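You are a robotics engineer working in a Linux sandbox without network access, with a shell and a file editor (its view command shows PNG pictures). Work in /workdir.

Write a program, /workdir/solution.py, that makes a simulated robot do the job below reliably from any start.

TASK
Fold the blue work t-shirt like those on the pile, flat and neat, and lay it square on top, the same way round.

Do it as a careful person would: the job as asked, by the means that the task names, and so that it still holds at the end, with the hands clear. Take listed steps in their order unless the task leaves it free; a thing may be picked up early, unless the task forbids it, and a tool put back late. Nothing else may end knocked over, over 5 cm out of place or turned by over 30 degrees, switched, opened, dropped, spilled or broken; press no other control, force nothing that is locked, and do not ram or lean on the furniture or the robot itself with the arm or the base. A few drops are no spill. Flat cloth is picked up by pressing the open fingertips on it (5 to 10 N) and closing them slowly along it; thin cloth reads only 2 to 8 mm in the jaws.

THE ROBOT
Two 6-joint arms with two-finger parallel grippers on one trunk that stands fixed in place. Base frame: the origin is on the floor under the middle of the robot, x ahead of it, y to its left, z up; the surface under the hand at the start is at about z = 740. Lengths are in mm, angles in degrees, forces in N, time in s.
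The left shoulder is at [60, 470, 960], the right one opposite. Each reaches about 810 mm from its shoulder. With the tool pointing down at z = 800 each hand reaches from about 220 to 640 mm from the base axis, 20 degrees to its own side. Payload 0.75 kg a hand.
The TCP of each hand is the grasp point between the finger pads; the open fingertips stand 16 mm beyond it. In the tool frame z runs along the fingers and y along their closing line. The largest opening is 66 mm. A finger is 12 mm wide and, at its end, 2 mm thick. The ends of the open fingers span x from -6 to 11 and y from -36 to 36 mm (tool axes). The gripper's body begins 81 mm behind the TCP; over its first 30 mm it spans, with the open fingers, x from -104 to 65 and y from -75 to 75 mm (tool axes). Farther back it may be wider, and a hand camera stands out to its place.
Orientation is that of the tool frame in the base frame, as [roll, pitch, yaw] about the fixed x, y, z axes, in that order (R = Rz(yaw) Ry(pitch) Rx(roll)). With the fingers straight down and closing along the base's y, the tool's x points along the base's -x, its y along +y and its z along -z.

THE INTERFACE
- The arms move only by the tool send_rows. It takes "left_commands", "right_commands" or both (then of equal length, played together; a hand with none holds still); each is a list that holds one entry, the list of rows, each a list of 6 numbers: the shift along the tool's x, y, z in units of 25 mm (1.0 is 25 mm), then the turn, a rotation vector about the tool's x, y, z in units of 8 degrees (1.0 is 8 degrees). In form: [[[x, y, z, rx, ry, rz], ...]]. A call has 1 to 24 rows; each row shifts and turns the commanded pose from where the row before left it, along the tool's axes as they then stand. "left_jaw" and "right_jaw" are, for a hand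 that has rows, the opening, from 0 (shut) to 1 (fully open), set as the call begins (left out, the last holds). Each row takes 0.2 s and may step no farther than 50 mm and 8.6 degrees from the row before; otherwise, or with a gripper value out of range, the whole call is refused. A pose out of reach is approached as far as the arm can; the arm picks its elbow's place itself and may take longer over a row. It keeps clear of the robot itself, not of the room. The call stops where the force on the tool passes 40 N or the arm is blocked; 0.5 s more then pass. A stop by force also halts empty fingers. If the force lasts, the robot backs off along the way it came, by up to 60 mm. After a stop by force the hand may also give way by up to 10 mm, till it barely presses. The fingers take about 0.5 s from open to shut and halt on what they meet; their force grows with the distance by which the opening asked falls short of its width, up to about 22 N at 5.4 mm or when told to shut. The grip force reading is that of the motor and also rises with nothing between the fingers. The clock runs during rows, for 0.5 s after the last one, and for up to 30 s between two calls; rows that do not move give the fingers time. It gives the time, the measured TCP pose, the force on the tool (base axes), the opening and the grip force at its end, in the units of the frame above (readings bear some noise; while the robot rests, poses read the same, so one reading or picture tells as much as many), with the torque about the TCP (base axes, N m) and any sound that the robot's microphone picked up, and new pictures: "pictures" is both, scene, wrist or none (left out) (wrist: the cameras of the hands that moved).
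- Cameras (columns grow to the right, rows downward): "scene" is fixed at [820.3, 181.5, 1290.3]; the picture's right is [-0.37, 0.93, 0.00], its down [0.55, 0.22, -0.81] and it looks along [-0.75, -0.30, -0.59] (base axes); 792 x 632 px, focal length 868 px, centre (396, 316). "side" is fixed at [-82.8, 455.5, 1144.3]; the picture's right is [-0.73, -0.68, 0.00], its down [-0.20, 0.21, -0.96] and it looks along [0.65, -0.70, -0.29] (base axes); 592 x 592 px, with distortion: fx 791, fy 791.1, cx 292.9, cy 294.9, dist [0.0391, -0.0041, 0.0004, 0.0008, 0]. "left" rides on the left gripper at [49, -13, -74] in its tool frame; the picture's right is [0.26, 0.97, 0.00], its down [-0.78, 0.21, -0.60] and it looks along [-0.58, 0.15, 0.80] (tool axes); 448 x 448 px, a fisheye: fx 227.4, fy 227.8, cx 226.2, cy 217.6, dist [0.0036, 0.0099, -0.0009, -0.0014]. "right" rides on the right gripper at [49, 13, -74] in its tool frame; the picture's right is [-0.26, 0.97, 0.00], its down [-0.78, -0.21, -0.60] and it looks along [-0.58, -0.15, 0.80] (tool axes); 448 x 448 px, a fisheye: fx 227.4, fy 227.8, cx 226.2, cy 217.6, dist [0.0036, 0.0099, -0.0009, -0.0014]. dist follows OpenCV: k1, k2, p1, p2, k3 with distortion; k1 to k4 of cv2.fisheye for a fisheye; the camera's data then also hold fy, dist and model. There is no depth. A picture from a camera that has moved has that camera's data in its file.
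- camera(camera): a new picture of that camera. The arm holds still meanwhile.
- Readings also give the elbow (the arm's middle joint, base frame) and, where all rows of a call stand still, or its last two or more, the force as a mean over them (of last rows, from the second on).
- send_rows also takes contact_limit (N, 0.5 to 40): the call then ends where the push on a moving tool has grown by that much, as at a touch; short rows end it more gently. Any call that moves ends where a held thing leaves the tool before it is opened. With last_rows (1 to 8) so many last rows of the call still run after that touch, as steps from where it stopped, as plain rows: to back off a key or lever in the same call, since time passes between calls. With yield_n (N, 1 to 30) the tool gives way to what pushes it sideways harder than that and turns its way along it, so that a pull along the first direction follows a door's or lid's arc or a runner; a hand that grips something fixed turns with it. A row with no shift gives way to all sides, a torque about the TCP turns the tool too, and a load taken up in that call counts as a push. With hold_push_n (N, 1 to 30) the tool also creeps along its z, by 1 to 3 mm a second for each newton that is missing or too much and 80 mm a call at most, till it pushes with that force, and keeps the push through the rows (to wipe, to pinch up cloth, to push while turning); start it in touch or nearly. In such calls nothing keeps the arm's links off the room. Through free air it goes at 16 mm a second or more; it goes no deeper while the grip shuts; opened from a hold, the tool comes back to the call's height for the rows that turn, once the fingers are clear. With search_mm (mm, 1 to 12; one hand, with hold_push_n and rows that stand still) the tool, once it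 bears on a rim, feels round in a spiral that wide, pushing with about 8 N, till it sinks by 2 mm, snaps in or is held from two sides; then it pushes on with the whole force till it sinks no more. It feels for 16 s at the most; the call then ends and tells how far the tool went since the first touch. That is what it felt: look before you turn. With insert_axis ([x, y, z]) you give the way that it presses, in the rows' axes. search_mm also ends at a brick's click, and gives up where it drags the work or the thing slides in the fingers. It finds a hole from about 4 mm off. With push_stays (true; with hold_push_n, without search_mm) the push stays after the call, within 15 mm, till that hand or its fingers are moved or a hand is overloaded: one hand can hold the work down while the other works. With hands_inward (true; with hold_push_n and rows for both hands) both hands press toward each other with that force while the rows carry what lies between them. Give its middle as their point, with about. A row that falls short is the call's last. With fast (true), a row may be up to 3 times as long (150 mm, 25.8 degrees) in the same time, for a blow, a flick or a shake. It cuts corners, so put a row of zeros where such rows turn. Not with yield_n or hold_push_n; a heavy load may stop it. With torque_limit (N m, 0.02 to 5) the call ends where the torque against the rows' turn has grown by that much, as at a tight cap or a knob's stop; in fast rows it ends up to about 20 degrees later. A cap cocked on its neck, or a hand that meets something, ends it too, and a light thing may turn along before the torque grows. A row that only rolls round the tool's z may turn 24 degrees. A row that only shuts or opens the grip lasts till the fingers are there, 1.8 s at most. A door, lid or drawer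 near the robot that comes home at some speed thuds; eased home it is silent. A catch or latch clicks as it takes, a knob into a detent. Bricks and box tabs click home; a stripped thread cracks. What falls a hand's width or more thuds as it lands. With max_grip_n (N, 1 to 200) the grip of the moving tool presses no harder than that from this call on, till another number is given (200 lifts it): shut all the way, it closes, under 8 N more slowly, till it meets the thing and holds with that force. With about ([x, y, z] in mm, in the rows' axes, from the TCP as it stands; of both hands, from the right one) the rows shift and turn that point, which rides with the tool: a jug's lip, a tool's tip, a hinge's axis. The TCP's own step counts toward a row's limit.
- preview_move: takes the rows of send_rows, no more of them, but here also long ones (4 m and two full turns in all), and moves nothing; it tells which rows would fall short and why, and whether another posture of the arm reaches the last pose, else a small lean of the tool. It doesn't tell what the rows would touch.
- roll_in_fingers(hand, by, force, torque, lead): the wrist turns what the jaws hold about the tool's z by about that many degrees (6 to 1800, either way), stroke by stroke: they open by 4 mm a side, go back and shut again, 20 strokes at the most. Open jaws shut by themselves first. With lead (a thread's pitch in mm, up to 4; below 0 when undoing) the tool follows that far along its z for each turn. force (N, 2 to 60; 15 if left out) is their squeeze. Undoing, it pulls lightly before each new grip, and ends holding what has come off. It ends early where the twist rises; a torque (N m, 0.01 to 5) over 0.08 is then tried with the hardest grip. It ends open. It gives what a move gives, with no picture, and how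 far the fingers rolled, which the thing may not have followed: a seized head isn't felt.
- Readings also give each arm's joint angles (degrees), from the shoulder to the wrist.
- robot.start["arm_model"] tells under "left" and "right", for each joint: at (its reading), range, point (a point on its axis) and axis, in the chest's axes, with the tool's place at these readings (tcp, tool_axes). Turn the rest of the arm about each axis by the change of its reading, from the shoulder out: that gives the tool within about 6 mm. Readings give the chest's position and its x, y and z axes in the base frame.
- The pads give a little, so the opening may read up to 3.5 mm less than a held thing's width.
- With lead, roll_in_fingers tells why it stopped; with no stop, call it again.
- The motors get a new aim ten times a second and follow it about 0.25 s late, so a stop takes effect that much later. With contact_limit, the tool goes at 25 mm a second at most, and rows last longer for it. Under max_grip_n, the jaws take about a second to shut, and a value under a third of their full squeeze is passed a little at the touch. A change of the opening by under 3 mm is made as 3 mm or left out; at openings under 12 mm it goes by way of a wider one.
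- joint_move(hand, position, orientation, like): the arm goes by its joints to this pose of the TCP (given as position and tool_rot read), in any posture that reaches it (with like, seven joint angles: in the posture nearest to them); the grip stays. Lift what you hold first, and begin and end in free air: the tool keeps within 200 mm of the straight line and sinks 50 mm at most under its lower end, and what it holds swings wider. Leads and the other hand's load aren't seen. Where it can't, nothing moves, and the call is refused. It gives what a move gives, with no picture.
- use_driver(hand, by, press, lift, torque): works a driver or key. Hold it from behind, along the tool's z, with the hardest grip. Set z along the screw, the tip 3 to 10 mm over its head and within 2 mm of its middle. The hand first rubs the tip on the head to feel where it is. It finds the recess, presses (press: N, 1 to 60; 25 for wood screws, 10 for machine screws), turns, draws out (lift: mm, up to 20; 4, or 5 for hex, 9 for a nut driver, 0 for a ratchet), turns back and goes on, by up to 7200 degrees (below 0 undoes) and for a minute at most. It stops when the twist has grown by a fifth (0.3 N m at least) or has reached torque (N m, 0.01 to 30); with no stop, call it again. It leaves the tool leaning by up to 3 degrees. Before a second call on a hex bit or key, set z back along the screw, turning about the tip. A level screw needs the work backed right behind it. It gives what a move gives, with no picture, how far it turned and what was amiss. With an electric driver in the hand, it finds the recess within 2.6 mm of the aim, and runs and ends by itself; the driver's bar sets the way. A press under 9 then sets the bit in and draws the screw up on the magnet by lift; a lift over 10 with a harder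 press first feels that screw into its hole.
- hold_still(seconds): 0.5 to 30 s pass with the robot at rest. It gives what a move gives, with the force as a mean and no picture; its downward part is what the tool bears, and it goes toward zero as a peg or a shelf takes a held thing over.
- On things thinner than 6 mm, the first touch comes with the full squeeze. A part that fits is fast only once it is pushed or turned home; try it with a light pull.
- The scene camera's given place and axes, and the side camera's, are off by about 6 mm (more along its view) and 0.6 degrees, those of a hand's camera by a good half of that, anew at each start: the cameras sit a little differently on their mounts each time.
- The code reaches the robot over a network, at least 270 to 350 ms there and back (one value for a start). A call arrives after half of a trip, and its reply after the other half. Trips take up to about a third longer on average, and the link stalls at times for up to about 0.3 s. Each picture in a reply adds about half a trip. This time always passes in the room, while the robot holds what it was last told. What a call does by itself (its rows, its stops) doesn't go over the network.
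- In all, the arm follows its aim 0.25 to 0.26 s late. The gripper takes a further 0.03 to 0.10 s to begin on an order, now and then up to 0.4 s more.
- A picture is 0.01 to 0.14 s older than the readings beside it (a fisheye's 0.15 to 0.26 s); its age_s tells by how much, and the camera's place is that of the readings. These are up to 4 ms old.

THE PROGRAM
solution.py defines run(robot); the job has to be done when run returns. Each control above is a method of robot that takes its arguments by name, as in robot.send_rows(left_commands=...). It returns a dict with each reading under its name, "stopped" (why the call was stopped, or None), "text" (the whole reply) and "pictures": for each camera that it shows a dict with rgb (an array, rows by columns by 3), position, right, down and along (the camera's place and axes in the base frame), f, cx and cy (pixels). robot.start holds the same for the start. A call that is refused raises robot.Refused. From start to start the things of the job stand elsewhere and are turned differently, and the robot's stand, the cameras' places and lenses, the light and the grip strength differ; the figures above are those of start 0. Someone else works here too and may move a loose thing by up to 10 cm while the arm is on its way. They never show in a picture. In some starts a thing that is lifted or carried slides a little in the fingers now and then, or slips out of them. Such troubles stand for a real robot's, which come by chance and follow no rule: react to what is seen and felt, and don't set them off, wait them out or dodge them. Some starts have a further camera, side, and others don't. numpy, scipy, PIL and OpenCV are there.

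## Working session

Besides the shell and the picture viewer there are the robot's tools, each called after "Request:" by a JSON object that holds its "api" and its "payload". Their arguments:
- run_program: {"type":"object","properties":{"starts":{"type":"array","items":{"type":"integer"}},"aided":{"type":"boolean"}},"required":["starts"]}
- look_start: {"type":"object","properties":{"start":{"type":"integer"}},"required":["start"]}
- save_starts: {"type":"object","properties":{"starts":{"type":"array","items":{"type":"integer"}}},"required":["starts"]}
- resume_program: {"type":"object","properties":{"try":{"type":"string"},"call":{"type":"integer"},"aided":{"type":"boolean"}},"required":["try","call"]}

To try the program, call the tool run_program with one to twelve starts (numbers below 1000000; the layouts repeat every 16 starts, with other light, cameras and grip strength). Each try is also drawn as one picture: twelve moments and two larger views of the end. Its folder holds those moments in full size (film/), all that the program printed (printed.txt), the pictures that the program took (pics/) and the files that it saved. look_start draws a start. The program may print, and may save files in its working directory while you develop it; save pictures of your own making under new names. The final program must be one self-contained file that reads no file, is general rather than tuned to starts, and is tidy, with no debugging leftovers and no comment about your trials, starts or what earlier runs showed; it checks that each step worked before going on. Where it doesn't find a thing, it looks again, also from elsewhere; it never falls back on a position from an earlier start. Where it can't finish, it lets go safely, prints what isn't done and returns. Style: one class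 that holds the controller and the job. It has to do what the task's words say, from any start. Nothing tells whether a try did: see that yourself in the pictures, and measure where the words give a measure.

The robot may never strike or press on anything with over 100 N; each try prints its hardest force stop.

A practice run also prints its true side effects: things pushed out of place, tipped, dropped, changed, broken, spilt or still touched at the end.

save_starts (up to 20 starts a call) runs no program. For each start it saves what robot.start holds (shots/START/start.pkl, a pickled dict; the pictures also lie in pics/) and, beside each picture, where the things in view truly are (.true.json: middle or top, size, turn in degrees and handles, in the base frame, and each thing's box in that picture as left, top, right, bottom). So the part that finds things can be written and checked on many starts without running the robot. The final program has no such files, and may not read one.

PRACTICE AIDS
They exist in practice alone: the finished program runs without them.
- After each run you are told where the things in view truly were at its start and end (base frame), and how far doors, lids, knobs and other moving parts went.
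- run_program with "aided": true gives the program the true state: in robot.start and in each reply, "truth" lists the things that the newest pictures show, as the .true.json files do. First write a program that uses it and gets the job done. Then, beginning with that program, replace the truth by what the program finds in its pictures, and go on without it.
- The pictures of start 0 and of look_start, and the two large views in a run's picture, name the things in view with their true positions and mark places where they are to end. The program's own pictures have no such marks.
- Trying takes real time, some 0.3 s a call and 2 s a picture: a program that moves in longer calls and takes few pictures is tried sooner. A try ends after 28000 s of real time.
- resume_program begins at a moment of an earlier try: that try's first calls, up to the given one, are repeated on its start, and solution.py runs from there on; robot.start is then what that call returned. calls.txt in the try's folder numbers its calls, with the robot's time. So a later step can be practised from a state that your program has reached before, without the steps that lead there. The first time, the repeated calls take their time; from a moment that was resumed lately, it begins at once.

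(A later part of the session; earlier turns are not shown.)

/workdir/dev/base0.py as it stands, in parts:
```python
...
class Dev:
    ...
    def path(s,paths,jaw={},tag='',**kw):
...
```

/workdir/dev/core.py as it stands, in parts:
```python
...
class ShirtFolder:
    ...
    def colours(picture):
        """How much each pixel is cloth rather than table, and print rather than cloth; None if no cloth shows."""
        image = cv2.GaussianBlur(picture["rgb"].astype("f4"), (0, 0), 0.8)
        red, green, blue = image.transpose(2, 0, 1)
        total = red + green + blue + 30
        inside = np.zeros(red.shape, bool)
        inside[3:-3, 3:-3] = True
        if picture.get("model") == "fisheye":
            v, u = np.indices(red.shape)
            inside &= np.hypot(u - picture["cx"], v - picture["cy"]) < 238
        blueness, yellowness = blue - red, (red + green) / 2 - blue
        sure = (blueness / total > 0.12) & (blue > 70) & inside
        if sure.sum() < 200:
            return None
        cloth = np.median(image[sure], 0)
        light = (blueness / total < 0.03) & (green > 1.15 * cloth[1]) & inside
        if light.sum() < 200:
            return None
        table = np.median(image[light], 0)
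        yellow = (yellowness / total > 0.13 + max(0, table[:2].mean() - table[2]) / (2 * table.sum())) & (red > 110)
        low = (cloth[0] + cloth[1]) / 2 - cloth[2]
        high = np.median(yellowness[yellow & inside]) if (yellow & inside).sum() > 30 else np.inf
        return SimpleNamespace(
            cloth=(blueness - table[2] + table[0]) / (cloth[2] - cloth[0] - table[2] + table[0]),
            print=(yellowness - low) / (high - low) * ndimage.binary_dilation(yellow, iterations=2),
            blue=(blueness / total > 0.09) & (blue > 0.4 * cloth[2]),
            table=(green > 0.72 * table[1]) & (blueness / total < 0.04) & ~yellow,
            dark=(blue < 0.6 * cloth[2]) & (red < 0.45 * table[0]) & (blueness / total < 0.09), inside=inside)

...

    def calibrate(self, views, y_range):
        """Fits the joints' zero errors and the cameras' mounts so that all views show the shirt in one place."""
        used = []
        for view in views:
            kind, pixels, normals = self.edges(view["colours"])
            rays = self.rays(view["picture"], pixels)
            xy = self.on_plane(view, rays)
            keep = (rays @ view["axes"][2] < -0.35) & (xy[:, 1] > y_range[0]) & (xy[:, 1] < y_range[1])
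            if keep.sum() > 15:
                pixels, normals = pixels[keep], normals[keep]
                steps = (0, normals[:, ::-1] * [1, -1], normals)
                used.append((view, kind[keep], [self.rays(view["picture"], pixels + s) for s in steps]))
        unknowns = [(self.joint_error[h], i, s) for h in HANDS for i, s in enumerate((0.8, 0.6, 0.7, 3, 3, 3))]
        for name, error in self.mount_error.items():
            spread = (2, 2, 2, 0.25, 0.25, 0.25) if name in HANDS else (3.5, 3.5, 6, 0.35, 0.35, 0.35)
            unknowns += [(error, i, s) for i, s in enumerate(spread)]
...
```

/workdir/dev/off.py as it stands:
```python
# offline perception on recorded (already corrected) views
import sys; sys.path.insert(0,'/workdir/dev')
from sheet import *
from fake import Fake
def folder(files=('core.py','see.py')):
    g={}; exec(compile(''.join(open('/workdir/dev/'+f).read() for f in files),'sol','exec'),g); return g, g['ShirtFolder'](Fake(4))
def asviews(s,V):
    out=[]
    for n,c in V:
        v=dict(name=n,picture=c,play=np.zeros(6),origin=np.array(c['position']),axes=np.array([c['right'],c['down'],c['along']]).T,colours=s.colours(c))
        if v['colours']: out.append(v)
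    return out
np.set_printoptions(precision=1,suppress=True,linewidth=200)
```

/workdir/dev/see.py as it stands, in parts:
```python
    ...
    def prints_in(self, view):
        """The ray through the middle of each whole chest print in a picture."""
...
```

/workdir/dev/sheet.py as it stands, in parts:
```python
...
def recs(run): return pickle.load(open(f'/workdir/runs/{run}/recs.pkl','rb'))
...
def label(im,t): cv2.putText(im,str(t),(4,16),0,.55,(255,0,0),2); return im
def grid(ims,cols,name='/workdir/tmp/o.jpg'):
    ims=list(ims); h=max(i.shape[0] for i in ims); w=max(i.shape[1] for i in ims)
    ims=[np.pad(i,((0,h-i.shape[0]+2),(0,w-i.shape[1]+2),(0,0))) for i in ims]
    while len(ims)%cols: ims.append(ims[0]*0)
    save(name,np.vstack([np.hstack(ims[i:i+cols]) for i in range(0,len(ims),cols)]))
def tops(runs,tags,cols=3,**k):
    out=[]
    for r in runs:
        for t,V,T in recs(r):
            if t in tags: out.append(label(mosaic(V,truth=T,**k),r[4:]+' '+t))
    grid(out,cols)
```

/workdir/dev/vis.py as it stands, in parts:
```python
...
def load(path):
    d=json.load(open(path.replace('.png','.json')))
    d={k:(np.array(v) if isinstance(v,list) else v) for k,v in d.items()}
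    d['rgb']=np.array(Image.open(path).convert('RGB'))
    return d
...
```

```bash
cd /workdir; cat dev/devx.py; cat dev/e5.py; cat dev/fake.py; cat dev/sheet.py
```

```text
import pickle, time
np.set_printoptions(precision=1, suppress=True, linewidth=190)
LAYOUT={(392, 142, 976): 0, (282, 63, 1076): 1, (272, 99, 1072): 2, (332, 117, 991): 3, (380, 174, 985): 4, (287, 29, 1045): 5, (286, 34, 1048): 6, (344, 77, 1038): 7, (349, 229, 1038): 8, (330, 126, 1036): 9, (318, 154, 1026): 10, (340, 91, 975): 11, (325, 138, 1028): 12, (326, 262, 1072): 13, (332, 120, 1018): 14, (336, 105, 1024): 15}
class Dev(ShirtFolder):
    def __init__(s,robot):
        s.logf=open('log.txt','w'); s.recs=[]; s.tag=''; s.calls=0; s.lastruth=None
        super().__init__(robot)
        p=np.array(robot.start['left_position']); s.lay=LAYOUT[min(LAYOUT,key=lambda k:np.linalg.norm(p-k))]
        s.note_truth()
    def say(s,*a): print(*a,file=s.logf,flush=True)
    def note_truth(s):
        T=s.reading.get('truth') or []; T=T['things'] if isinstance(T,dict) else T
        for t in T:
            if 'work' in t['name']: s.lastruth=t
            elif t['centre'][2]>760: s.piletruth=t
    def tell(s,tag):
        t=s.lastruth
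        if t: s.say('TRUTH',tag,{k:t[k] for k in t if k not in ('name','box')})
    def follow(s,paths,**k):
        ok=super().follow(paths,**k); r=s.reading; s.note_truth()
        extra=[l for l in r['text'].split('\n') if not l.startswith(('clock','left_','right_','chest','left joints allow','right joints allow','pictures','truth'))]
        if extra: s.say('   TEXT',' | '.join(extra)[:900])
        for h in paths:
            p,R=s.tip_pose(h); g,G=s.goal[h]
            s.say(f"{s.tag:8s} t={r['clock']:.1f} {h[0]} tip={p} err={p-g} rot={np.degrees(Rotation.from_matrix(R@G.T).as_rotvec())} F={np.array(r[h+'_wrist_force'])} w={r[h+'_gripper_width']} g={r[h+'_gripper_force']} q={np.array(r[h+'_joint angles']).round()[[1,3,4,5,6]]} {r['stopped'] or ''}")
        return ok
    def keep(s,tag,views=None):
        out=[]
        for v in views or s.views():
            o,A=s.camera_pose(v); c=dict(v['picture']); c.update(position=o,right=A[:,0],down=A[:,1],along=A[:,2]); out.append((v['name'],c))
        s.recs.append((tag,out,s.lastruth)); pickle.dump(s.recs,open('recs.pkl','wb')); s.tell(tag)
    def state(s):
        s.say('STATE',repr(dict(t=s.reading['clock'],joint_error={k:v.round(3).tolist() for k,v in s.joint_error.items()},mount_error={k:v.round(3).tolist() for k,v in s.mount_error.items()},zb=s.zb,pile=getattr(s,'piletruth',None),lay=s.lay,aim={h:(s.aim[h][0].round(2).tolist(),s.aim[h][1].round(5).tolist()) for h in HANDS})))
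    def setup(s):
        s.tag='survey'; V=s.survey(); oy=s.lastruth['centre'][1]; t=time.process_time()
        s.say('cal',s.calibrate(V,(oy-385,oy+420)),s.joint_error,time.process_time()-t); s.keep('cal',V)
    V=dict(opening=1.,depth=8,grip=None,shift=False,tilt=25)
    def snap(s,tag):
        for c in ('scene','side'):
            if c in s.robot.start['pictures'] or c=='scene':
                r=s.robot.camera(camera=c); s.reading=r; s.note_truth(); s.recs.append(('snap '+tag,[(c,r['pictures'][c])],None))
        s.tell(tag)
    zb=dict(left=0.,right=0.)
    def pinch(s,poses,surf=CLOTH,still=None,tries=3,push=None,opening=None):
        V=s.V; H=list(poses); low={h:8.5*abs(poses[h][1][2,0]) for h in H}; out=[]; push=push or V.get('push',8); opening=opening or V['opening']
        at=lambda H,dz,e={h:0 for h in H}: {h:(lifted(poses[h][0],surf+s.zb[h]+low[h]+dz)-e[h],poses[h][1]) for h in H}
        todo=H
        for k in range(tries):
            s.tag='hover'; s.move(*([at(todo,80)] if k==0 else []),at(todo,26),jaw=opening if k==0 else 1.)
            e={h:(s.tip_pose(h)[0]-s.goal[h][0])*[1,1,0] for h in todo}
            s.tag='down'; s.move(at(todo,-4,e),step=14)
            for _ in range(3):
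                need={h:np.clip((push+2*k-s.reading[h+'_wrist_force'][2])/1.2,0,5) for h in todo}
                if max(need.values())<1.2: break
                s.move({h:(s.goal[h][0]-UP*need[h],s.goal[h][1]) for h in todo})
            if surf==CLOTH:
                for h in todo: s.zb[h]=float(np.clip(s.tip_pose(h)[0][2]-low[h]-CLOTH,-8,8))
            s.tag='shut'; kw=dict(max_grip_n=V['grip']) if V['grip'] else {}
            sh={h:(np.array(still[h])*abs(np.dot(still[h],poses[h][1][:,1]))*33*opening if still else np.zeros(3)) for h in todo}
            if max(np.linalg.norm(v) for v in sh.values())>8:
                for f in (1/3,2/3,1):
                    s.move({h:(s.goal[h][0]+sh[h]/3,s.goal[h][1]) for h in todo},jaw=opening*(1-f),step=6,**kw)
                s.move(s.shifted(todo,0),jaw=0,**kw)
            else: s.move(s.shifted(todo,np.array([0,0,-.3])),step=.05,jaw=0,**kw)
            for h in todo: s.goal[h]=(lifted(s.goal[h][0]+e[h],surf),s.goal[h][1])
            out.append([s.reading[h+'_gripper_width'] for h in todo])
            todo=[h for h in todo if s.reading[h+'_gripper_width']<1.3]
            if not todo: break
            s.move(at(todo,25))
        s.W.append(out)
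    def mark(s,tag): s.say('MARK',tag); s.state()
    def look(s,tag,**poses):
        s.tag='view'; s.move(poses,hold=2,pictures='wrist'); s.keep(tag)
    W=[]
    def release(s,H,away,opening=.3):
        s.tag='open'; s.move(s.shifted(H,UP*.2),step=.1,jaw=opening)
        s.tag='up'; s.move(s.shifted(H,np.array(away)*25+UP*10),s.shifted(H,np.array(away)*40+UP*70),step=25)
    def overview(s,tag,y=0,x=400,lean=8,pictures='wrist'):
        s.tag='view'; s.move({h:(np.array([x,SIDE[h]*260+y*.6,1150]),tool_axes(0,lean)) for h in HANDS},hold=2,jaw=1.,pictures=pictures); s.keep(tag)
    def legs(s,H,*offs,stretch=0):
        g={h:s.goal[h] for h in H}; u=unit(g['left'][0]-g['right'][0])[:2]*stretch if len(H)>1 else 0
        return [{h:(lifted(g[h][0][:2]+(o[0],o[1])+u*SIDE[h],CLOTH+s.zb[h]+o[2]),turn([0,-1,0],o[3])@g[h][1]) for h in H} for o in offs]
def run(robot):
    d=Dev(robot); d.setup(); sh=d.lastruth; oy=sh['centre'][1]
    tab={4:(25,8,90),7:(0,8,90),0:(50,8,0),13:(25,0,90),5:(25,8,90),3:(50,0,90),9:(0,0,0),12:(25,8,0),1:(25,0,0),2:(50,8,90),8:(0,14,90),14:(25,14,0)}
    drag,st,cl=tab[d.lay]; d.V=dict(opening=1.,grip=25,push=8)
    d.say('variant',drag,st,cl)
    c=np.array(sh['own_corners']); nk=np.array(sh['neck'])
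    P=dict(left=(590,nk[1]-90),right=(c[1,0]-35,c[1,1]+30))
    d.pinch({h:d.pinch_pose(h,P[h],0) for h in HANDS})
    d.tag='pull'; d.move(*d.legs(HANDS,(10,0,35,10),(105,0,30,0)),step=25)
    d.release(HANDS,(0,0,0),.6); d.overview('flat',oy)
    sh=d.lastruth; c=np.array(sh['own_corners']); nk=np.array(sh['neck'])
    hem=c[0,:2]+241*unit(c[1,:2]-c[0,:2]); u=unit(nk[:2]-hem); v=np.array([u[1],-u[0]])
    P=dict(left=nk[:2]-143*v-45*u,right=hem-143*v+25*u)
    d.pinch({h:d.pinch_pose(h,P[h],bearing(v)) for h in HANDS})
    dx=262-np.mean([d.goal[h][0][0] for h in HANDS]); L=d.legs(HANDS,(30,0,70,0),(dx+235,0,225,0),(dx+30,0,30,0),(dx,0,14,0),stretch=st)
    d.tag='lay'; d.move(*L,step=28)
    d.release(HANDS,(-.3,0,0)); d.overview('fold1',oy,360)
    sh=d.lastruth; nk=np.array(sh['neck']); c=np.array(sh['own_corners']); hem=c[1,:2]-241*v; u=unit(nk[:2]-hem); v=np.array([u[1],-u[0]])
    P=dict(left=nk[:2]+143*v-45*u,right=hem+143*v+25*u)
    d.pinch({h:d.pinch_pose(h,P[h],bearing(v)) for h in HANDS},still={h:(-1,0,0) for h in HANDS})
    dx=np.mean([P[h][0]-d.goal[h][0][0] for h in HANDS])-30; L=d.legs(HANDS,(dx-30,0,60,0),(dx-150,0,205,0),(dx-15,0,45,0),(dx+drag,0,16,0),stretch=st)
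    d.tag='lift'; d.move(*L[:2],step=30); d.snap('lift2')
    d.tag='lay'; d.move(*L[2:],step=25)
    d.release(HANDS,(.6,0,0)); d.overview('fold2',oy,340); d.mark('strip')
    # strip's edges at the fold line from the mosaic
    sh=d.lastruth; nk=np.array(sh['neck']); yf=nk[1]+20-365
    xs=np.arange(216,700.,2); blue=np.zeros(len(xs)); wt=np.zeros(len(xs))
    for name,cam in d.recs[-1][1]:
        for dy in (-30,0,30):
            q=np.stack([xs,np.full(len(xs),yf+dy),np.full(len(xs),748.)],1)-cam['position']
            x,y,z=q@cam['right'],q@cam['down'],q@cam['along']; r=np.hypot(x,y); th=np.arctan2(r,z)
            uu=np.clip(cam['cx']+cam['f']*th*x/r,0,447).astype(int); vv=np.clip(cam['cy']+cam['f']*th*y/r,0,447).astype(int)
            p=cam['rgb'][vv,uu].astype(float); ok=p.max(1)>70
            blue+=ok*((p[:,2]-p[:,0])/(p.sum(1)+30)>.07); wt+=ok
    on=xs[blue>.5*wt]; x0,x1=(on.min(),on.max()) if len(on)>50 and 220<np.ptp(on)<330 else (270,556); d.say('strip',x0,x1,yf)
    ins=25 if cl else 38
    poses=dict(left=d.pinch_pose('left',(x0+ins,yf),cl),right=d.pinch_pose('right',(x1-ins,yf),cl))
    d.say('closing',[bearing(poses[h][1][:,1]) for h in HANDS])
    d.pinch(poses,still=dict(left=(1,0,0),right=(-1,0,0)))
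    g={h:d.goal[h] for h in HANDS}; mid=(g['left'][0]+g['right'][0])[:2]/2; D=np.linalg.norm(g['left'][0]-g['right'][0])+4
    def at(m,phi,z,zr=None):
        w=heading(phi-90)
        return {h:(lifted(m-SIDE[h]*w*D/2,CLOTH+(zr if zr and h=='right' else z)),turn(UP,phi-90)@g[h][1]) for h in HANDS}
    phi=30; end=np.array([275,-195.])+heading(phi-90)*D/2; start=end+360*heading(phi)
    d.tag='lift'; d.move(at(mid,90,60),at(mid,90,360),step=30); d.snap('lift3')
    d.tag='turn'; d.move(at(start,phi,350),step=30); d.snap('turn3')
    d.tag='lay'; d.move(at(end+40*heading(phi),phi,40,70),at(end,phi,22,62),step=25); d.snap('laid3')
    d.release(['left'],(-.3,0,0)); eye=(np.array([400,-60,1080.]),tool_axes(-50,25,-50))
    d.look('laid',left=eye); d.mark('laid')
    p=getattr(d,'piletruth',dict(centre=(480,oy-540),yaw=-89)); a=heading(p['yaw']+90); b=heading(p['yaw']+180); goal=np.array(p['centre'][:2])-175*a-(143-ins)*b
    R=d.goal['right'][1]
    d.tag='tow'; d.move(dict(right=(lifted(goal,779+25),turn(UP,-10)@R)),step=20); d.snap('towed')
    d.release(['right'],(-.3,-.3,0))
    d.look('towed',left=eye,right=(np.array([400,p['centre'][1]+60,1130.]),tool_axes(0,8))); d.mark('towed')
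    print(d.W)
# kinematics-only stand-in for the robot, to catch coding errors and poses out of reach
import sys,pickle,json,os,numpy as np
from scipy.spatial.transform import Rotation as Rot
class Fake:
    class Refused(Exception): pass
    def __init__(s,n):
        s.start=pickle.load(open(f'/workdir/shots/{n}/start.pkl','rb')); s.start['truth']=json.load(open(f'/workdir/shots/{n}/pics/000_right.true.json'))['things']
        s.st=dict(s.start); s.P={h:(np.array(s.st[h+'_position']),Rot.from_euler('xyz',s.st[h+'_tool_rot'],degrees=True).as_matrix()) for h in ('left','right')}; s.n=0
    def send_rows(s,**k):
        s.st=dict(s.st); s.n+=1
        for h in s.P:
            if h+'_commands' not in k: continue
            p,R=s.P[h]; rows=k[h+'_commands'][0]; assert 1<=len(rows)<=24
            for r in rows:
                assert np.linalg.norm(r[:3])<=2 and np.linalg.norm(r[3:])*8<=8.6,r
                p=p+R@r[:3]*25; R=R@Rot.from_rotvec(np.radians(r[3:])*8).as_matrix()
            s.P[h]=p,R; s.st[h+'_position']=p.tolist(); s.st[h+'_tool_rot']=Rot.from_matrix(R).as_euler('xyz',degrees=True).tolist()
            if h+'_jaw' in k: s.st[h+'_gripper_width']=max(3,66*k[h+'_jaw'])
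        s.st['text']=''; s.st['clock']+=len(rows)*.2+.85
        return s.st
    def camera(s,camera): return s.st
if __name__=='__main__':
    src=open('/workdir/solution.py').read(); os.makedirs('/workdir/tmp/f',exist_ok=True); os.chdir('/workdir/tmp/f')
    for n in sys.argv[1:]:
        g={}; exec(compile(src,'solution.py','exec'),g); g['ShirtFolder'].calibrate=lambda *a:(9999,0); f=Fake(int(n)); g['run'](f); print('calls',f.n,'clock',round(f.st['clock']))
import sys; sys.path.insert(0,'/workdir/dev')
from vis import *
def recs(run): return pickle.load(open(f'/workdir/runs/{run}/recs.pkl','rb'))
def mosaic(views,res=2.5,box=(170,930,-800,560),z=742,truth=None):
    acc=0; wt=0
    x0,x1,y0,y1=box
    xs=np.arange(x1,x0,-res); ys=np.arange(y1,y0,-res)
    P=np.stack([*np.meshgrid(xs,ys,indexing='ij'),np.full((len(xs),len(ys)),z)],-1)
    for n,c in views:
        u,v,ok=project(c,P); h,w=c['rgb'].shape[:2]
        ok&=(u>2)&(v>2)&(u<w-3)&(v<h-3)
        if c.get('model')=='fisheye': ok&=np.hypot(u-c['cx'],v-c['cy'])<236
        im=cv2.remap(c['rgb'],u.astype('f4'),v.astype('f4'),cv2.INTER_LINEAR).astype('f4')
        dark=((c['rgb'].max(2)<75)&(c['rgb'][...,2].astype(int)-c['rgb'][...,0]<22)).astype('u1'); dark=cv2.dilate(cv2.morphologyEx(dark,cv2.MORPH_OPEN,np.ones((3,3))),np.ones((7,7)))
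        dk=cv2.remap(dark,u.astype('f4'),v.astype('f4'),cv2.INTER_NEAREST)
        d=P-c['position']; s=(-d[...,2]/np.linalg.norm(d,axis=-1))**14*(1 if n in('left','right') else .02)*ok*np.where(dk,1e-7,1)
        acc=acc+im*s[...,None]; wt=wt+s
    im=(acc/(wt[...,None]+1e-30)).astype('u1'); o=im.copy()
    for x in range(200,1000,100): r=int((x1-x)/res); cv2.line(o,(0,r),(len(ys),r),(255,0,0),1)
    for y in range(-800,700,100): q=int((y1-y)/res); cv2.line(o,(q,0),(q,len(xs)),(255,0,0),1+(y==0))
    im=cv2.addWeighted(im,.8,o,.2,0)
    if truth:
        for p in truth['own_corners']+[truth['neck']]: cv2.circle(im,(int((y1-p[1])/res),int((x1-p[0])/res)),3,(255,0,255),-1)
    return im
def label(im,t): cv2.putText(im,str(t),(4,16),0,.55,(255,0,0),2); return im
def grid(ims,cols,name='/workdir/tmp/o.jpg'):
    ims=list(ims); h=max(i.shape[0] for i in ims); w=max(i.shape[1] for i in ims)
    ims=[np.pad(i,((0,h-i.shape[0]+2),(0,w-i.shape[1]+2),(0,0))) for i in ims]
    while len(ims)%cols: ims.append(ims[0]*0)
    save(name,np.vstack([np.hstack(ims[i:i+cols]) for i in range(0,len(ims),cols)]))
def tops(runs,tags,cols=3,**k):
    out=[]
    for r in runs:
        for t,V,T in recs(r):
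            if t in tags: out.append(label(mosaic(V,truth=T,**k),r[4:]+' '+t))
    grid(out,cols)
```

View /workdir/start0/pics/000_scene.png

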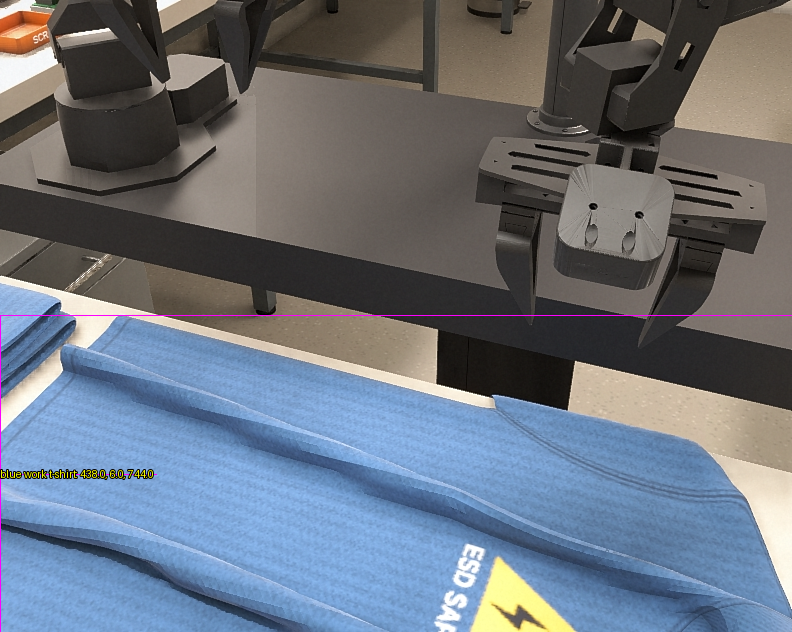

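```bash
cd /workdir; ls runs/008_start4 runs/008_start4/film | head -60; cat runs/008_start4/printed.txt | head -20; python3 -c "
import sys; sys.path.insert(0,'dev')
from sheet import *
tops(['008_start4','008_start5','008_start13'],('cal','flat','fold2'),cols=3,box=(170,930,-900,560))
"; cat shots/4/pics/000_scene.true.json
```

```text
runs/008_start4:
calls.txt
film
film.png
log.txt
pics
printed.txt
recs.pkl
solution.py

runs/008_start4/film:
00_0s.png
01_17s.png
02_31s.png
03_46s.png
04_59s.png
05_71s.png
06_90s.png
07_103s.png
08_112s.png
09_118s.png
10_130s.png
11_138s.png
[[[3.3, 3.8]], [[4.2, 3.1]], [[3.1, 3.1]], [[5.8, 6.8]]]
{"time_s": 0.0, "things": [{"name": "blue work t-shirt", "centre": [438.0, 6.0, 744.0], "corners": [[238.0, -364.0, 742.0], [611.0, -353.0, 754.0], [620.0, 268.0, 745.0], [212.0, 227.0, 738.0]], "top_z": 781.0, "own_corners": [[238.0, -364.0, 742.0], [605.0, -352.0, 742.0], [695.0, 200.0, 742.0], [211.0, 178.0, 658.0]], "lies_open": 0.78, "neck": [445.0, 316.0, 742.0], "box": [0, 298, 750, 632]}, {"name": "folded blue t-shirt", "centre": [513.0, -540.0, 769.0], "size": [286.0, 372.0, 20.0], "yaw": -90.0, "tilt": 0, "foot_top_z": [760.0, 779.0], "box": [491, 207, 792, 365]}, {"name": "folded blue t-shirt", "centre": [507.0, -534.0, 750.0], "size": [286.0, 372.0, 20.0], "yaw": -93.0, "tilt": 0, "foot_top_z": [740.0, 760.0], "box": [490, 270, 792, 383]}]}
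```

View /workdir/tmp/o.jpg

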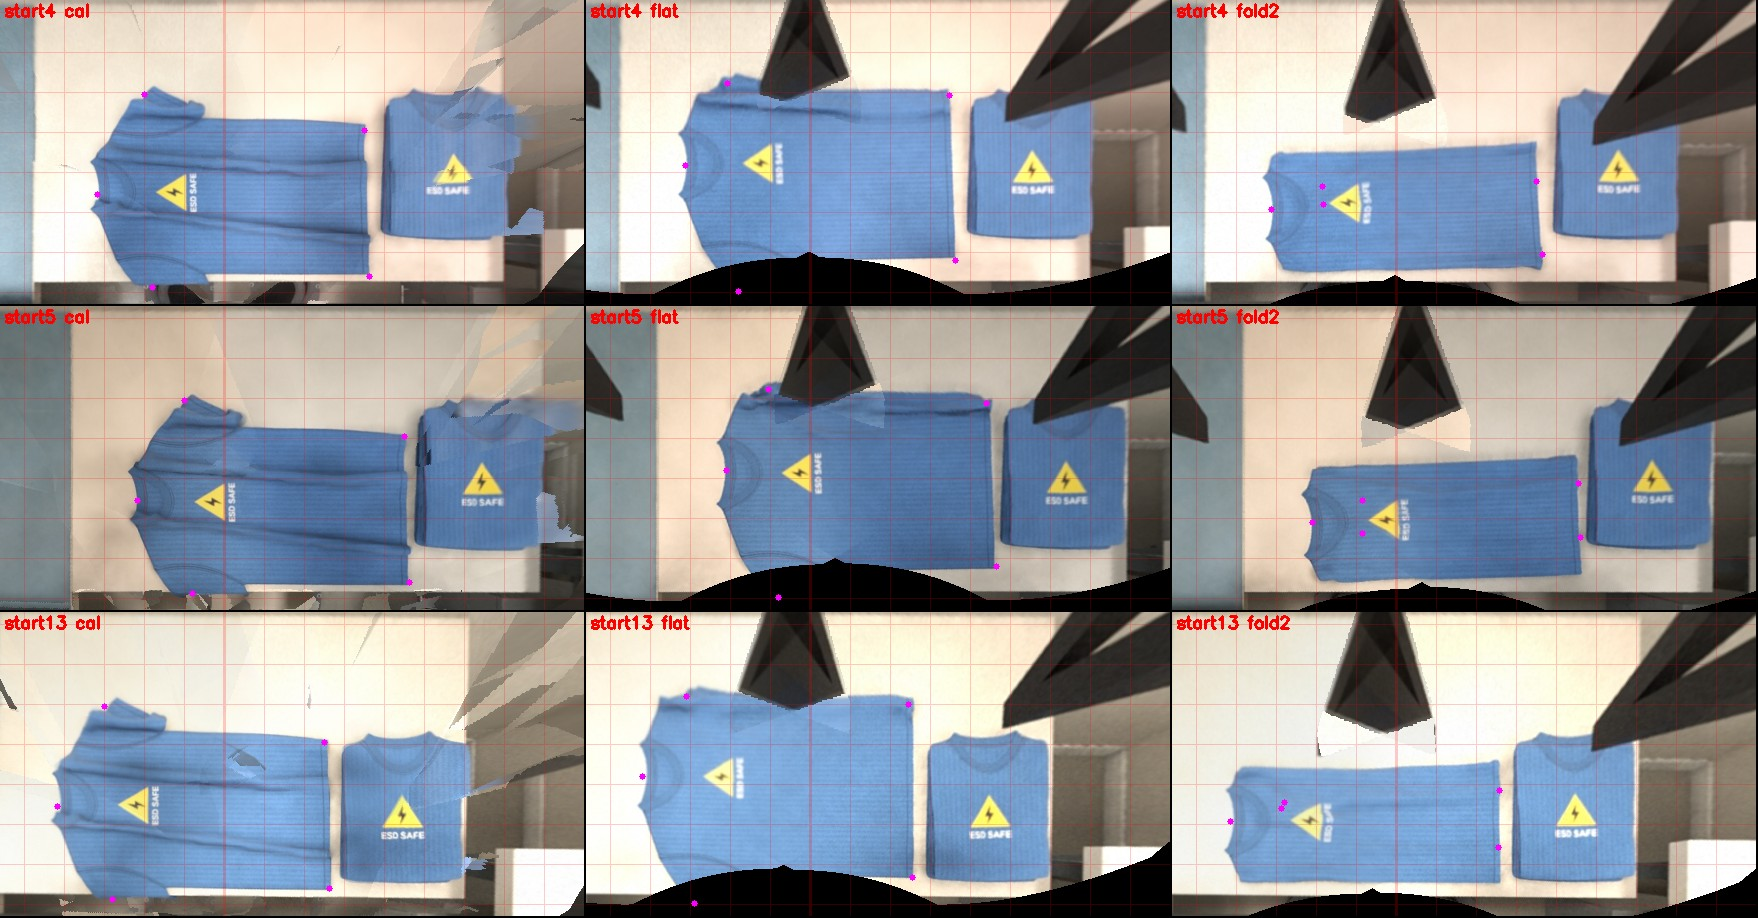

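View /workdir/runs/008_start4/film.png

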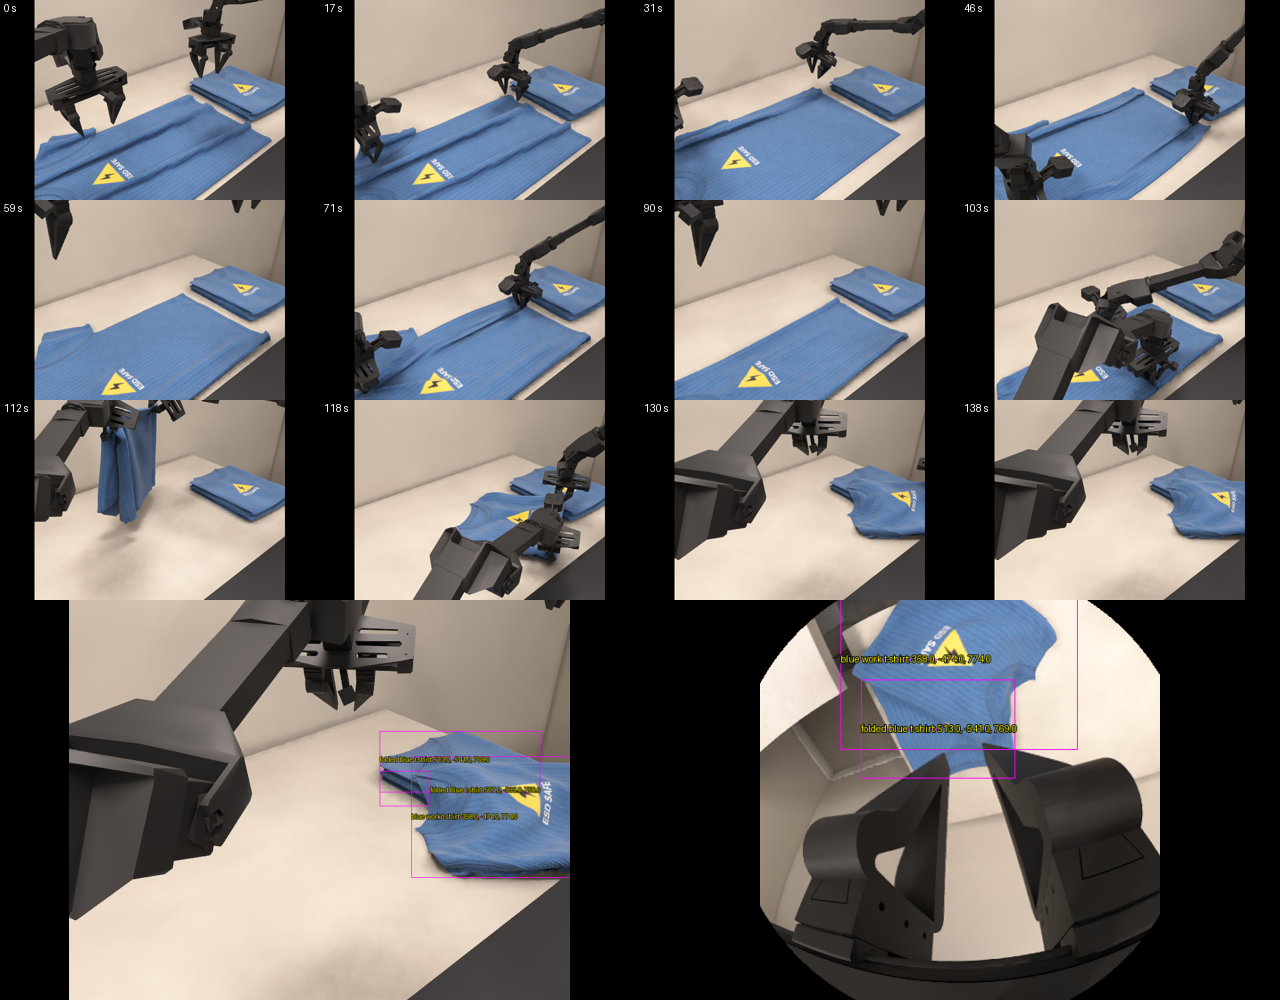

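```bash
cd /workdir; grep -h TEXT runs/008_*/log.txt | cut -c1-420 | sort | uniq | head -20; echo; grep -A40 'MARK strip' runs/008_start13/log.txt | cut -c1-200 | grep -v STATE | head -50; grep -h '^cal' runs/008_*/log.txt | cut -c1-200
```

```text
   TEXT left hand out of reach, approached as far as the arm can: row 1 (row 1: the arm would meet the other arm; short by 11.0 mm and 0.0 degrees)
   TEXT left hand out of reach, approached as far as the arm can: row 11 (row 11: the arm would meet the other arm; short by 24.0 mm and 0.0 degrees)
   TEXT left hand out of reach, approached as far as the arm can: row 2 (row 2: the arm would meet the other arm; short by 21.0 mm and 4.0 degrees)
   TEXT left hand out of reach, approached as far as the arm can: row 3 (row 3: the arm would meet the other arm; short by 20.0 mm and 2.0 degrees)
   TEXT right hand out of reach, approached as far as the arm can: row 1 (row 1: the arm would meet the other arm; short by 4.0 mm and 0.0 degrees)
   TEXT right hand out of reach, approached as far as the arm can: row 2 (row 2: the arm would meet the other arm; short by 3.0 mm and 0.0 degrees)

MARK strip
strip 252.0 532.0 69.0
closing [90.0, 127.74796700866874]
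hover    t=93.6 l tip=[280.7  66.8 772.1] err=[ 3.7 -2.2  3.8] rot=[-0.2 -0.6  0.3] F=[-0.3 -1.2  1.8] w=66.0 g=0.1 q=[35. 92. -2. 55. 64.] 
hover    t=93.6 r tip=[506.4  67.4 771.2] err=[-0.6 -1.6  2.6] rot=[-0.3  0.3 -0.1] F=[-5.3 -9.3  3.4] w=66.0 g=0.0 q=[ 61.  49. -20.  32.  30.] 
down     t=95.1 l tip=[278.9  68.8 744.5] err=[ 5.7 -2.4  6.2] rot=[-0.4 -0.6  0.4] F=[0.  1.1 7.9] w=66.0 g=0.1 q=[38. 93. -2. 50. 64.] 
down     t=95.1 r tip=[508.2  70.  744.5] err=[ 0.6 -0.5  5.8] rot=[-0.  -0.1 -0.3] F=[-5.8 -8.6  5. ] w=66.0 g=0.0 q=[ 65.  47. -22.  30.  32.] 
down     t=96.1 l tip=[278.9  68.9 744.3] err=[ 5.6 -2.3  6.1] rot=[-0.4 -0.6  0.4] F=[0.1 1.3 8. ] w=66.0 g=0.0 q=[38. 93. -2. 50. 64.] 
down     t=96.1 r tip=[509.3  71.2 744.3] err=[1.7 0.7 8.1] rot=[ 0.2 -0.3 -0.3] F=[ -6.2 -10.1   5.9] w=66.0 g=0.0 q=[ 66.  46. -22.  30.  32.] 
down     t=97.2 l tip=[278.9  68.9 744.2] err=[ 5.6 -2.3  6. ] rot=[-0.4 -0.6  0.4] F=[0.  0.7 7.4] w=66.0 g=0.1 q=[38. 93. -2. 50. 64.] 
down     t=97.2 r tip=[509.9  71.9 744. ] err=[2.3 1.3 9.6] rot=[ 0.4 -0.4 -0.2] F=[-5.  -7.8  5.9] w=66.0 g=0.1 q=[ 66.  46. -22.  30.  32.] 
down     t=98.3 l tip=[278.9  68.8 744.1] err=[ 5.6 -2.4  6.4] rot=[-0.5 -0.8  0.3] F=[0.4 0.4 7.6] w=66.0 g=0.4 q=[38. 93. -2. 50. 64.] 
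down     t=98.3 r tip=[510.5  73.1 743.9] err=[ 2.9  2.6 11.3] rot=[ 0.6 -0.5 -0.2] F=[-5.7 -8.2  6.6] w=66.0 g=0.0 q=[ 66.  46. -22.  30.  32.] 
   TEXT right hand out of reach, approached as far as the arm can: row 2 (row 2: the arm would meet the other arm; short by 3.0 mm and 0.0 degrees)
shut     t=99.5 l tip=[279.2  68.3 744. ] err=[0. 0. 0.] rot=[0. 0. 0.] F=[ 0.7 -1.4  9. ] w=42.5 g=1.1 q=[38. 93. -2. 50. 64.] 
shut     t=99.5 r tip=[509.5  75.5 743.7] err=[0. 0. 0.] rot=[0. 0. 0.] F=[2.4 4.5 5.5] w=42.9 g=1.2 q=[ 66.  46. -22.  29.  32.] 
   TEXT right hand out of reach, approached as far as the arm can: row 1 (row 1: the arm would meet the other arm; short by 4.0 mm and 0.0 degrees)
shut     t=101.1 l tip=[279.2  68.4 744. ] err=[0. 0. 0.] rot=[0. 0. 0.] F=[0.1 1.4 8.7] w=21.1 g=1.8 q=[38. 93. -2. 50. 64.] 
shut     t=101.1 r tip=[508.   75.7 744. ] err=[0. 0. 0.] rot=[0. 0. 0.] F=[-1.3 -3.7  5.2] w=20.5 g=1.5 q=[ 66.  46. -22.  29.  31.] 
   TEXT right hand out of reach, approached as far as the arm can: row 1 (row 1: the arm would meet the other arm; short by 4.0 mm and 0.0 degrees)
shut     t=102.7 l tip=[279.3  68.4 744. ] err=[0. 0. 0.] rot=[0. 0. 0.] F=[0.1 0.8 8.6] w=7.5 g=24.6 q=[38. 93. -2. 50. 64.] 
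shut     t=102.7 r tip=[507.7  76.2 743.9] err=[0. 0. 0.] rot=[0. 0. 0.] F=[-0.6  0.3  4.6] w=5.3 g=32.6 q=[ 66.  46. -22.  29.  31.] 
shut     t=103.8 l tip=[279.3  68.5 744. ] err=[ 0.   0.1 -0. ] rot=[-0.   0.   0.1] F=[0.6 0.6 9.1] w=7.5 g=24.9 q=[38. 93. -2. 50. 64.] 
shut     t=103.8 r tip=[508.2  76.8 743.7] err=[ 0.4  0.6 -0.3] rot=[ 0.4 -0.1  0.1] F=[3.4 6.7 6. ] w=5.3 g=33.3 q=[ 66.  46. -22.  28.  31.] 
   TEXT left hand out of reach, approached as far as the arm can: row 1 (row 1: the arm would meet the other arm; short by 11.0 mm and 0.0 degrees)
lift     t=104.8 l tip=[278.5  69.8 744.2] err=[0. 0. 0.] rot=[0. 0. 0.] F=[ 0.6 -0.6  3.3] w=7.5 g=24.9 q=[38. 93. -2. 51. 64.] 
lift     t=104.8 r tip=[503.6  70.2 744.1] err=[0. 0. 0.] rot=[0. 0. 0.] F=[ 7.4 10.1 -3.4] w=5.3 g=32.7 q=[ 64.  48. -22.  29.  32.] 
TRUTH lift3 {'centre': [397.0, 103.0, 747.0], 'corners': [[258.0, -231.0, 752.0], [558.0, -217.0, 748.0], [526.0, 381.0, 748.0], [243.0, 362.0, 752.0]], 'top_z': 773.0, 'own_corners': [[341.0, -229.0,
   TEXT left hand out of reach, approached as far as the arm can: row 3 (row 3: the arm would meet the other arm; short by 20.0 mm and 2.0 degrees)
turn     t=107.5 l tip=[314.3  63.3 780.9] err=[0. 0. 0.] rot=[0. 0. 0.] F=[-0.9  1.  -2.7] w=7.5 g=24.9 q=[38. 84. -2. 61. 52.] 
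turn     t=107.5 r tip=[536.   18.6 795.2] err=[0. 0. 0.] rot=[0. 0. 0.] F=[ 7.8 10.2 -4.5] w=5.1 g=33.0 q=[ 56.  54. -26.  34.  40.] 
TRUTH turn3 {'centre': [426.0, 71.0, 754.0], 'corners': [[554.0, -228.0, 748.0], [579.0, 322.0, 746.0], [296.0, 325.0, 752.0], [250.0, -220.0, 755.0]], 'top_z': 823.0, 'own_corners': [[335.0, -229.0, 
lay      t=113.4 l tip=[ 276.6 -193.2  780.8] err=[ 1.6  1.8 16.8] rot=[-29.5 -10.2   0.9] F=[-3.5 11.6  1.7] w=7.0 g=22.8 q=[64. 41. -2. 46. 15.] 
lay      t=113.4 r tip=[ 386.3 -385.   808.3] err=[-2.8  7.7  4.3] rot=[-0.1  9.4  0.2] F=[ 4.1  3.7 -3.9] w=4.8 g=32.1 q=[  8. 138. -64.  27. 107.] 
TRUTH laid3 {'centre': [418.0, -228.0, 768.0], 'corners': [[419.0, -405.0, 814.0], [655.0, -230.0, 743.0], [475.0, 1.0, 742.0], [239.0, -256.0, 746.0]], 'top_z': 834.0, 'own_corners': [[320.0, -281.0,
open     t=116.4 l tip=[ 277.5 -194.7  781.5] err=[ 2.5  0.3 17.3] rot=[-30.1 -10.4   0.9] F=[-3.4  7.7  2.4] w=20.0 g=0.1 q=[64. 41. -2. 45. 15.] 
up       t=118.1 l tip=[ 264.9 -189.1  828.1] err=[ 1.9  5.9 -6.1] rot=[-28.1  -9.4   0.8] F=[ 1.8 -3.6 -4.7] w=20.0 g=0.0 q=[59. 41. -2. 52. 16.] 
view     t=121.0 l tip=[ 400.9  -59.4 1078.5] err=[ 0.9  0.6 -1.5] rot=[-9.7 -5.7  0.2] F=[ 3.8 -5.4  0. ] w=20.0 g=0.2 q=[34. 42. -5. 72. 11.] 
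TRUTH laid {'centre': [418.0, -229.0, 767.0], 'corners': [[419.0, -405.0, 815.0], [654.0, -231.0, 742.0], [475.0, 1.0, 742.0], [239.0, -256.0, 745.0]], 'top_z': 835.0, 'own_corners': [[320.0, -281.0, 
MARK laid
cal (10130, np.float64(0.5988254012291071)) {'left': array([ 0.6, -0.2,  0.8, -2.9, -2.9, -3.2]), 'right': array([-1.4,  0.3,  0.1,  2.9,  0.1, -0.5])} 0.5938765859999999
cal (10241, np.float64(0.39715778007913205)) {'left': array([-0.2,  0.1, -0.1,  1.2, -1.5,  2.1]), 'right': array([-1.2, -0.3,  0.5,  3.3, -1.5,  4.4])} 0.6523920320000001
cal (7503, np.float64(0.4985089857983649)) {'left': array([-0.1,  0.3, -0.5,  0.3,  0.5, -1.4]), 'right': array([ 0.9,  0. ,  0.2, -2.9, -1.3,  4.7])} 0.5578151360000001
cal (7573, np.float64(0.4406047938713454)) {'left': array([-0.4, -0.2,  0.3, -1.7, -2.7,  1.7]), 'right': array([-1.9,  0.3,  0.4,  3.4,  2. , -3.4])} 0.804423719
cal (7748, np.float64(0.5887939893023082)) {'left': array([-2.2, -0. ,  0.4,  5.3, -2.3, -1. ]), 'right': array([ 0.1,  0.3, -0. , -1.1, -0. ,  1.2])} 0.5643302890000002
cal (10367, np.float64(0.466176249323967)) {'left': array([-0. , -0. ,  0.6, -1.9, -2.9,  0.3]), 'right': array([-0.4,  0.1,  0.1,  0.1, -0. , -0.7])} 0.90081961
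cal (10889, np.float64(0.5263205557231652)) {'left': array([ 2.5, -0. , -0.5, -6.7,  1.4, -1.3]), 'right': array([ 0.2,  0. ,  0.6, -0.7, -1.2,  4.6])} 0.604200849
cal (9607, np.float64(0.6163131044534309)) {'left': array([ 0.2,  0.2,  0.8, -1.4, -3.8,  1.7]), 'right': array([-1.4, -0.1,  0.1,  4.9, -2.5,  0.9])} 0.9471542949999999
cal (10327, np.float64(0.540730604705339)) {'left': array([-0.3,  0.3,  0.2,  1.7,  1. , -0.1]), 'right': array([-1.2, -0.1,  0.4,  3.8,  1. , -2.4])} 0.648570587
cal (8310, np.float64(0.5864067501174242)) {'left': array([-1.1,  0. ,  0.1,  3.1, -0.6, -3. ]), 'right': array([-0.6, -0.1, -0. ,  2.6, -0.4,  0.7])} 0.543494668
cal (9098, np.float64(0.4491607653639528)) {'left': array([ 0.1,  0.1,  0.3, -0.4, -1.4, -2.7]), 'right': array([-0.5, -0.4,  0.3,  1.6,  0.6,  1.8])} 0.659556629
cal (8952, np.float64(0.6287309041556928)) {'left': array([-0.6, -0.5,  0.2,  2.1, -0.7, -4. ]), 'right': array([-0.1,  0.4, -0.3, -0.2,  0. ,  2.4])} 0.715812314
```

```bash
cd /workdir; cat > tmp/t2.py <<'E'
import sys; sys.path.insert(0,'/workdir/dev')
from off import *
g,s=folder()
for r in sorted(glob.glob('runs/008_*')):
    for t,V,T in recs(r[5:]):
        if t!='flat': continue
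        for n,c in V:
            im=cv2.GaussianBlur(c['rgb'].astype('f4'),(0,0),.8); R,G,B=im.transpose(2,0,1); tot=im.sum(2)+30
            k=(G-B)/tot; blue=(B-R)/tot>.09
            from scipy import ndimage as nd
            hole=nd.binary_fill_holes(nd.binary_opening(blue,iterations=2))&~blue&(R>130)
            y=hole&(k>.06); tab=(~blue)&(G>150)&~nd.binary_dilation(hole,iterations=3)
            print(r[9:],n,'yellow',np.median(im[y],0),np.percentile(k[y],[50,90]).round(3).tolist(),'table',np.median(im[tab],0),np.percentile(k[tab],[50,99]).round(3).tolist(),'blue',np.median(im[blue],0))
E
python3 tmp/t2.py
```

```text
start0 right yellow [241.9 210.5  92.7] [0.201, 0.233] table [212.1 191.  171.1] [0.033, 0.038] blue [ 91.5 123.1 165.4]
start0 left yellow [217.6 190.4  79.2] [0.212, 0.237] table [181.6 165.6 146.8] [0.037, 0.042] blue [ 81.  111.  146.9]
start1 right yellow [234.1 206.8  89.2] [0.208, 0.245] table [194.8 182.4 163. ] [0.035, 0.042] blue [ 87.4 122.1 163.6]
start1 left yellow [224.4 207.7  87.3] [0.214, 0.239] table [175.7 170.1 152. ] [0.034, 0.039] blue [ 83.9 122.  162.3]
start12 right yellow [245.8 225.9 124.6] [0.168, 0.214] table [211.4 196.3 181.4] [0.025, 0.03] blue [102.8 141.5 190.1]
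start12 left yellow [237.5 225.7 111.8] [0.188, 0.209] table [187.1 181.1 169.8] [0.027, 0.033] blue [ 96.2 136.3 181.1]
start13 right yellow [251.2 249.4 134.5] [0.162, 0.229] table [236.1 219.2 194.9] [0.036, 0.042] blue [117.7 160.6 207.4]
start13 left yellow [253.3 253.5 186.9] [0.093, 0.125] table [222.2 210.  194. ] [0.025, 0.04] blue [130.9 176.  225.8]
start14 right yellow [225.  204.  107.7] [0.177, 0.21] table [204.1 187.2 169.6] [0.03, 0.036] blue [ 91.1 124.1 165.5]
start14 left yellow [224.  226.4 139.2] [0.144, 0.16] table [197.7 186.4 171.9] [0.027, 0.034] blue [102.2 140.8 186.5]
start2 right yellow [217.9 191.8  87.1] [0.204, 0.244] table [184.8 172.8 152.2] [0.039, 0.044] blue [ 83.4 115.9 150.8]
start2 left yellow [189.2 175.3  88.3] [0.183, 0.197] table [179.2 164.1 143.5] [0.039, 0.045] blue [ 78.8 106.4 136. ]
start3 right yellow [211.8 187.8  84. ] [0.205, 0.242] table [184.9 171.8 144.7] [0.052, 0.056] blue [ 82.5 113.9 142.3]
start3 left yellow [250.9 244.9 123.6] [0.185, 0.2] table [208.1 192.9 175.9] [0.032, 0.04] blue [108.6 148.6 193. ]
start4 right yellow [251.7 247.3 136.1] [0.167, 0.2] table [248.9 223.6 203.1] [0.029, 0.034] blue [119.5 156.7 207.1]
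start4 left yellow [250.4 246.  125.9] [0.182, 0.201] table [211.3 202.1 190.8] [0.022, 0.03] blue [107.9 150.  201.6]
start5 right yellow [216.1 193.8  85.9] [0.202, 0.235] table [177.3 169.9 157.5] [0.024, 0.031] blue [ 78.8 113.2 157.1]
start5 left yellow [249.9 230.9 105.6] [0.2, 0.222] table [207.  187.5 163.8] [0.04, 0.048] blue [104.  139.8 179.9]
start7 right yellow [222.2 178.9  85.7] [0.201, 0.243] table [190.5 164.5 138.6] [0.051, 0.057] blue [ 90.1 114.3 143.2]
start7 left yellow [228.2 200.6  88.8] [0.203, 0.223] table [178.4 159.3 151.3] [0.045, 0.05] blue [ 89.9 116.7 147.5]
start8 right yellow [235.7 204.6  98.8] [0.197, 0.235] table [195.  184.1 176.5] [0.014, 0.02] blue [ 90.7 128.  184.1]
start8 left yellow [214.  184.3  74.9] [0.212, 0.242] table [180.5 167.6 167.3] [0.016, 0.023] blue [ 73.5 102.9 146.8]
start9 right yellow [249.1 243.7 136.5] [0.164, 0.195] table [216.8 207.5 192.9] [0.023, 0.028] blue [107.4 151.5 204.7]
start9 left yellow [237.6 226.2 118.3] [0.177, 0.192] table [190.1 179.6 173.1] [0.02, 0.028] blue [ 99.6 138.6 187.4]
```

```bash
cd /workdir; python3 - <<'E'
import json
for n in range(16):
    T=None
    import glob
    for f in glob.glob(f'shots/{n}/pics/*.true.json'):
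        for t in json.load(open(f))['things']:
            if 'folded' in t['name'] and t['centre'][2]>760: T=t
            if 'work' in t['name']: S=t
    print(n,S['centre'],T and (T['centre'],T['yaw']))
E
python3 - <<'E'
import re
p='/workdir/dev/core.py'; s=open(p).read()
old=s[s.index("        yellow = (yellowness / total > 0.13"):s.index("        low = (cloth[0] + cloth[1]) / 2 - cloth[2]")]
new='''        shirt = (blueness / total > 0.09) & (blue > 0.4 * cloth[2])
        tint = (green - blue) / total
        yellow = (tint > np.median(tint[light]) + 0.035) & (red > 110)
        labels = ndimage.label(yellow)[0]
        surrounded = ndimage.grey_closing(shirt, size=(61, 1)) | ndimage.grey_closing(shirt, size=(1, 61))
        yellow &= (np.bincount(labels.ravel(), surrounded.ravel()) > 0.6 * np.bincount(labels.ravel()))[labels]
'''
s=s.replace(old,new).replace("blue=(blueness / total > 0.09) & (blue > 0.4 * cloth[2]),\n            table=","blue=shirt, table=")
s=s.replace('''    def calibrate(self, views, y_range):''','''    def calibrate(self, views, wanted):''').replace("(xy[:, 1] > y_range[0]) & (xy[:, 1] < y_range[1])","wanted(xy)")
open(p,'w').write(s)
E
cat > tmp/t3.py <<'E'
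import sys; sys.path.insert(0,'/workdir/dev')
from off import *
from scipy import ndimage
g,s=folder()
ims=[]
for r in ('008_start13','008_start4','008_start7'):
  for t,V,T in recs(r):
    if t!='cal': continue
    for v in asviews(s,V):
        if v['name'] not in('left','right'): continue
        im=v['picture']['rgb'].copy(); m=v['colours'].print>.5; im[m&~ndimage.binary_erosion(m)]=(255,0,0)
        ims.append(label(cv2.resize(im,(340,340),interpolation=cv2.INTER_AREA),len(s.prints_in(v))))
grid(ims,6)
E
python3 tmp/t3.py
```

```text
0 [438.0, 6.0, 744.0] None
1 [438.0, -94.0, 744.0] None
2 [438.0, 6.0, 744.0] ([450.0, -526.0, 769.0], -87.0)
3 [438.0, -44.0, 744.0] ([476.0, -575.0, 769.0], -88.0)
4 [438.0, 6.0, 744.0] ([513.0, -540.0, 769.0], -90.0)
5 [438.0, -94.0, 744.0] ([516.0, -625.0, 769.0], -90.0)
6 [438.0, -94.0, 744.0] ([456.0, -632.0, 769.0], -91.0)
7 [438.0, -44.0, 744.0] None
8 [438.0, 56.0, 744.0] ([461.0, -492.0, 769.0], -90.0)
9 [438.0, -44.0, 744.0] ([511.0, -576.0, 769.0], -89.0)
10 [438.0, 56.0, 744.0] ([433.0, -478.0, 769.0], -89.0)
11 [438.0, -44.0, 744.0] ([476.0, -583.0, 769.0], -85.0)
12 [438.0, 56.0, 744.0] ([551.0, -494.0, 769.0], -88.0)
13 [438.0, 106.0, 744.0] None
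14 [438.0, -44.0, 744.0] ([444.0, -588.0, 769.0], -86.0)
15 [438.0, 6.0, 744.0] None
```

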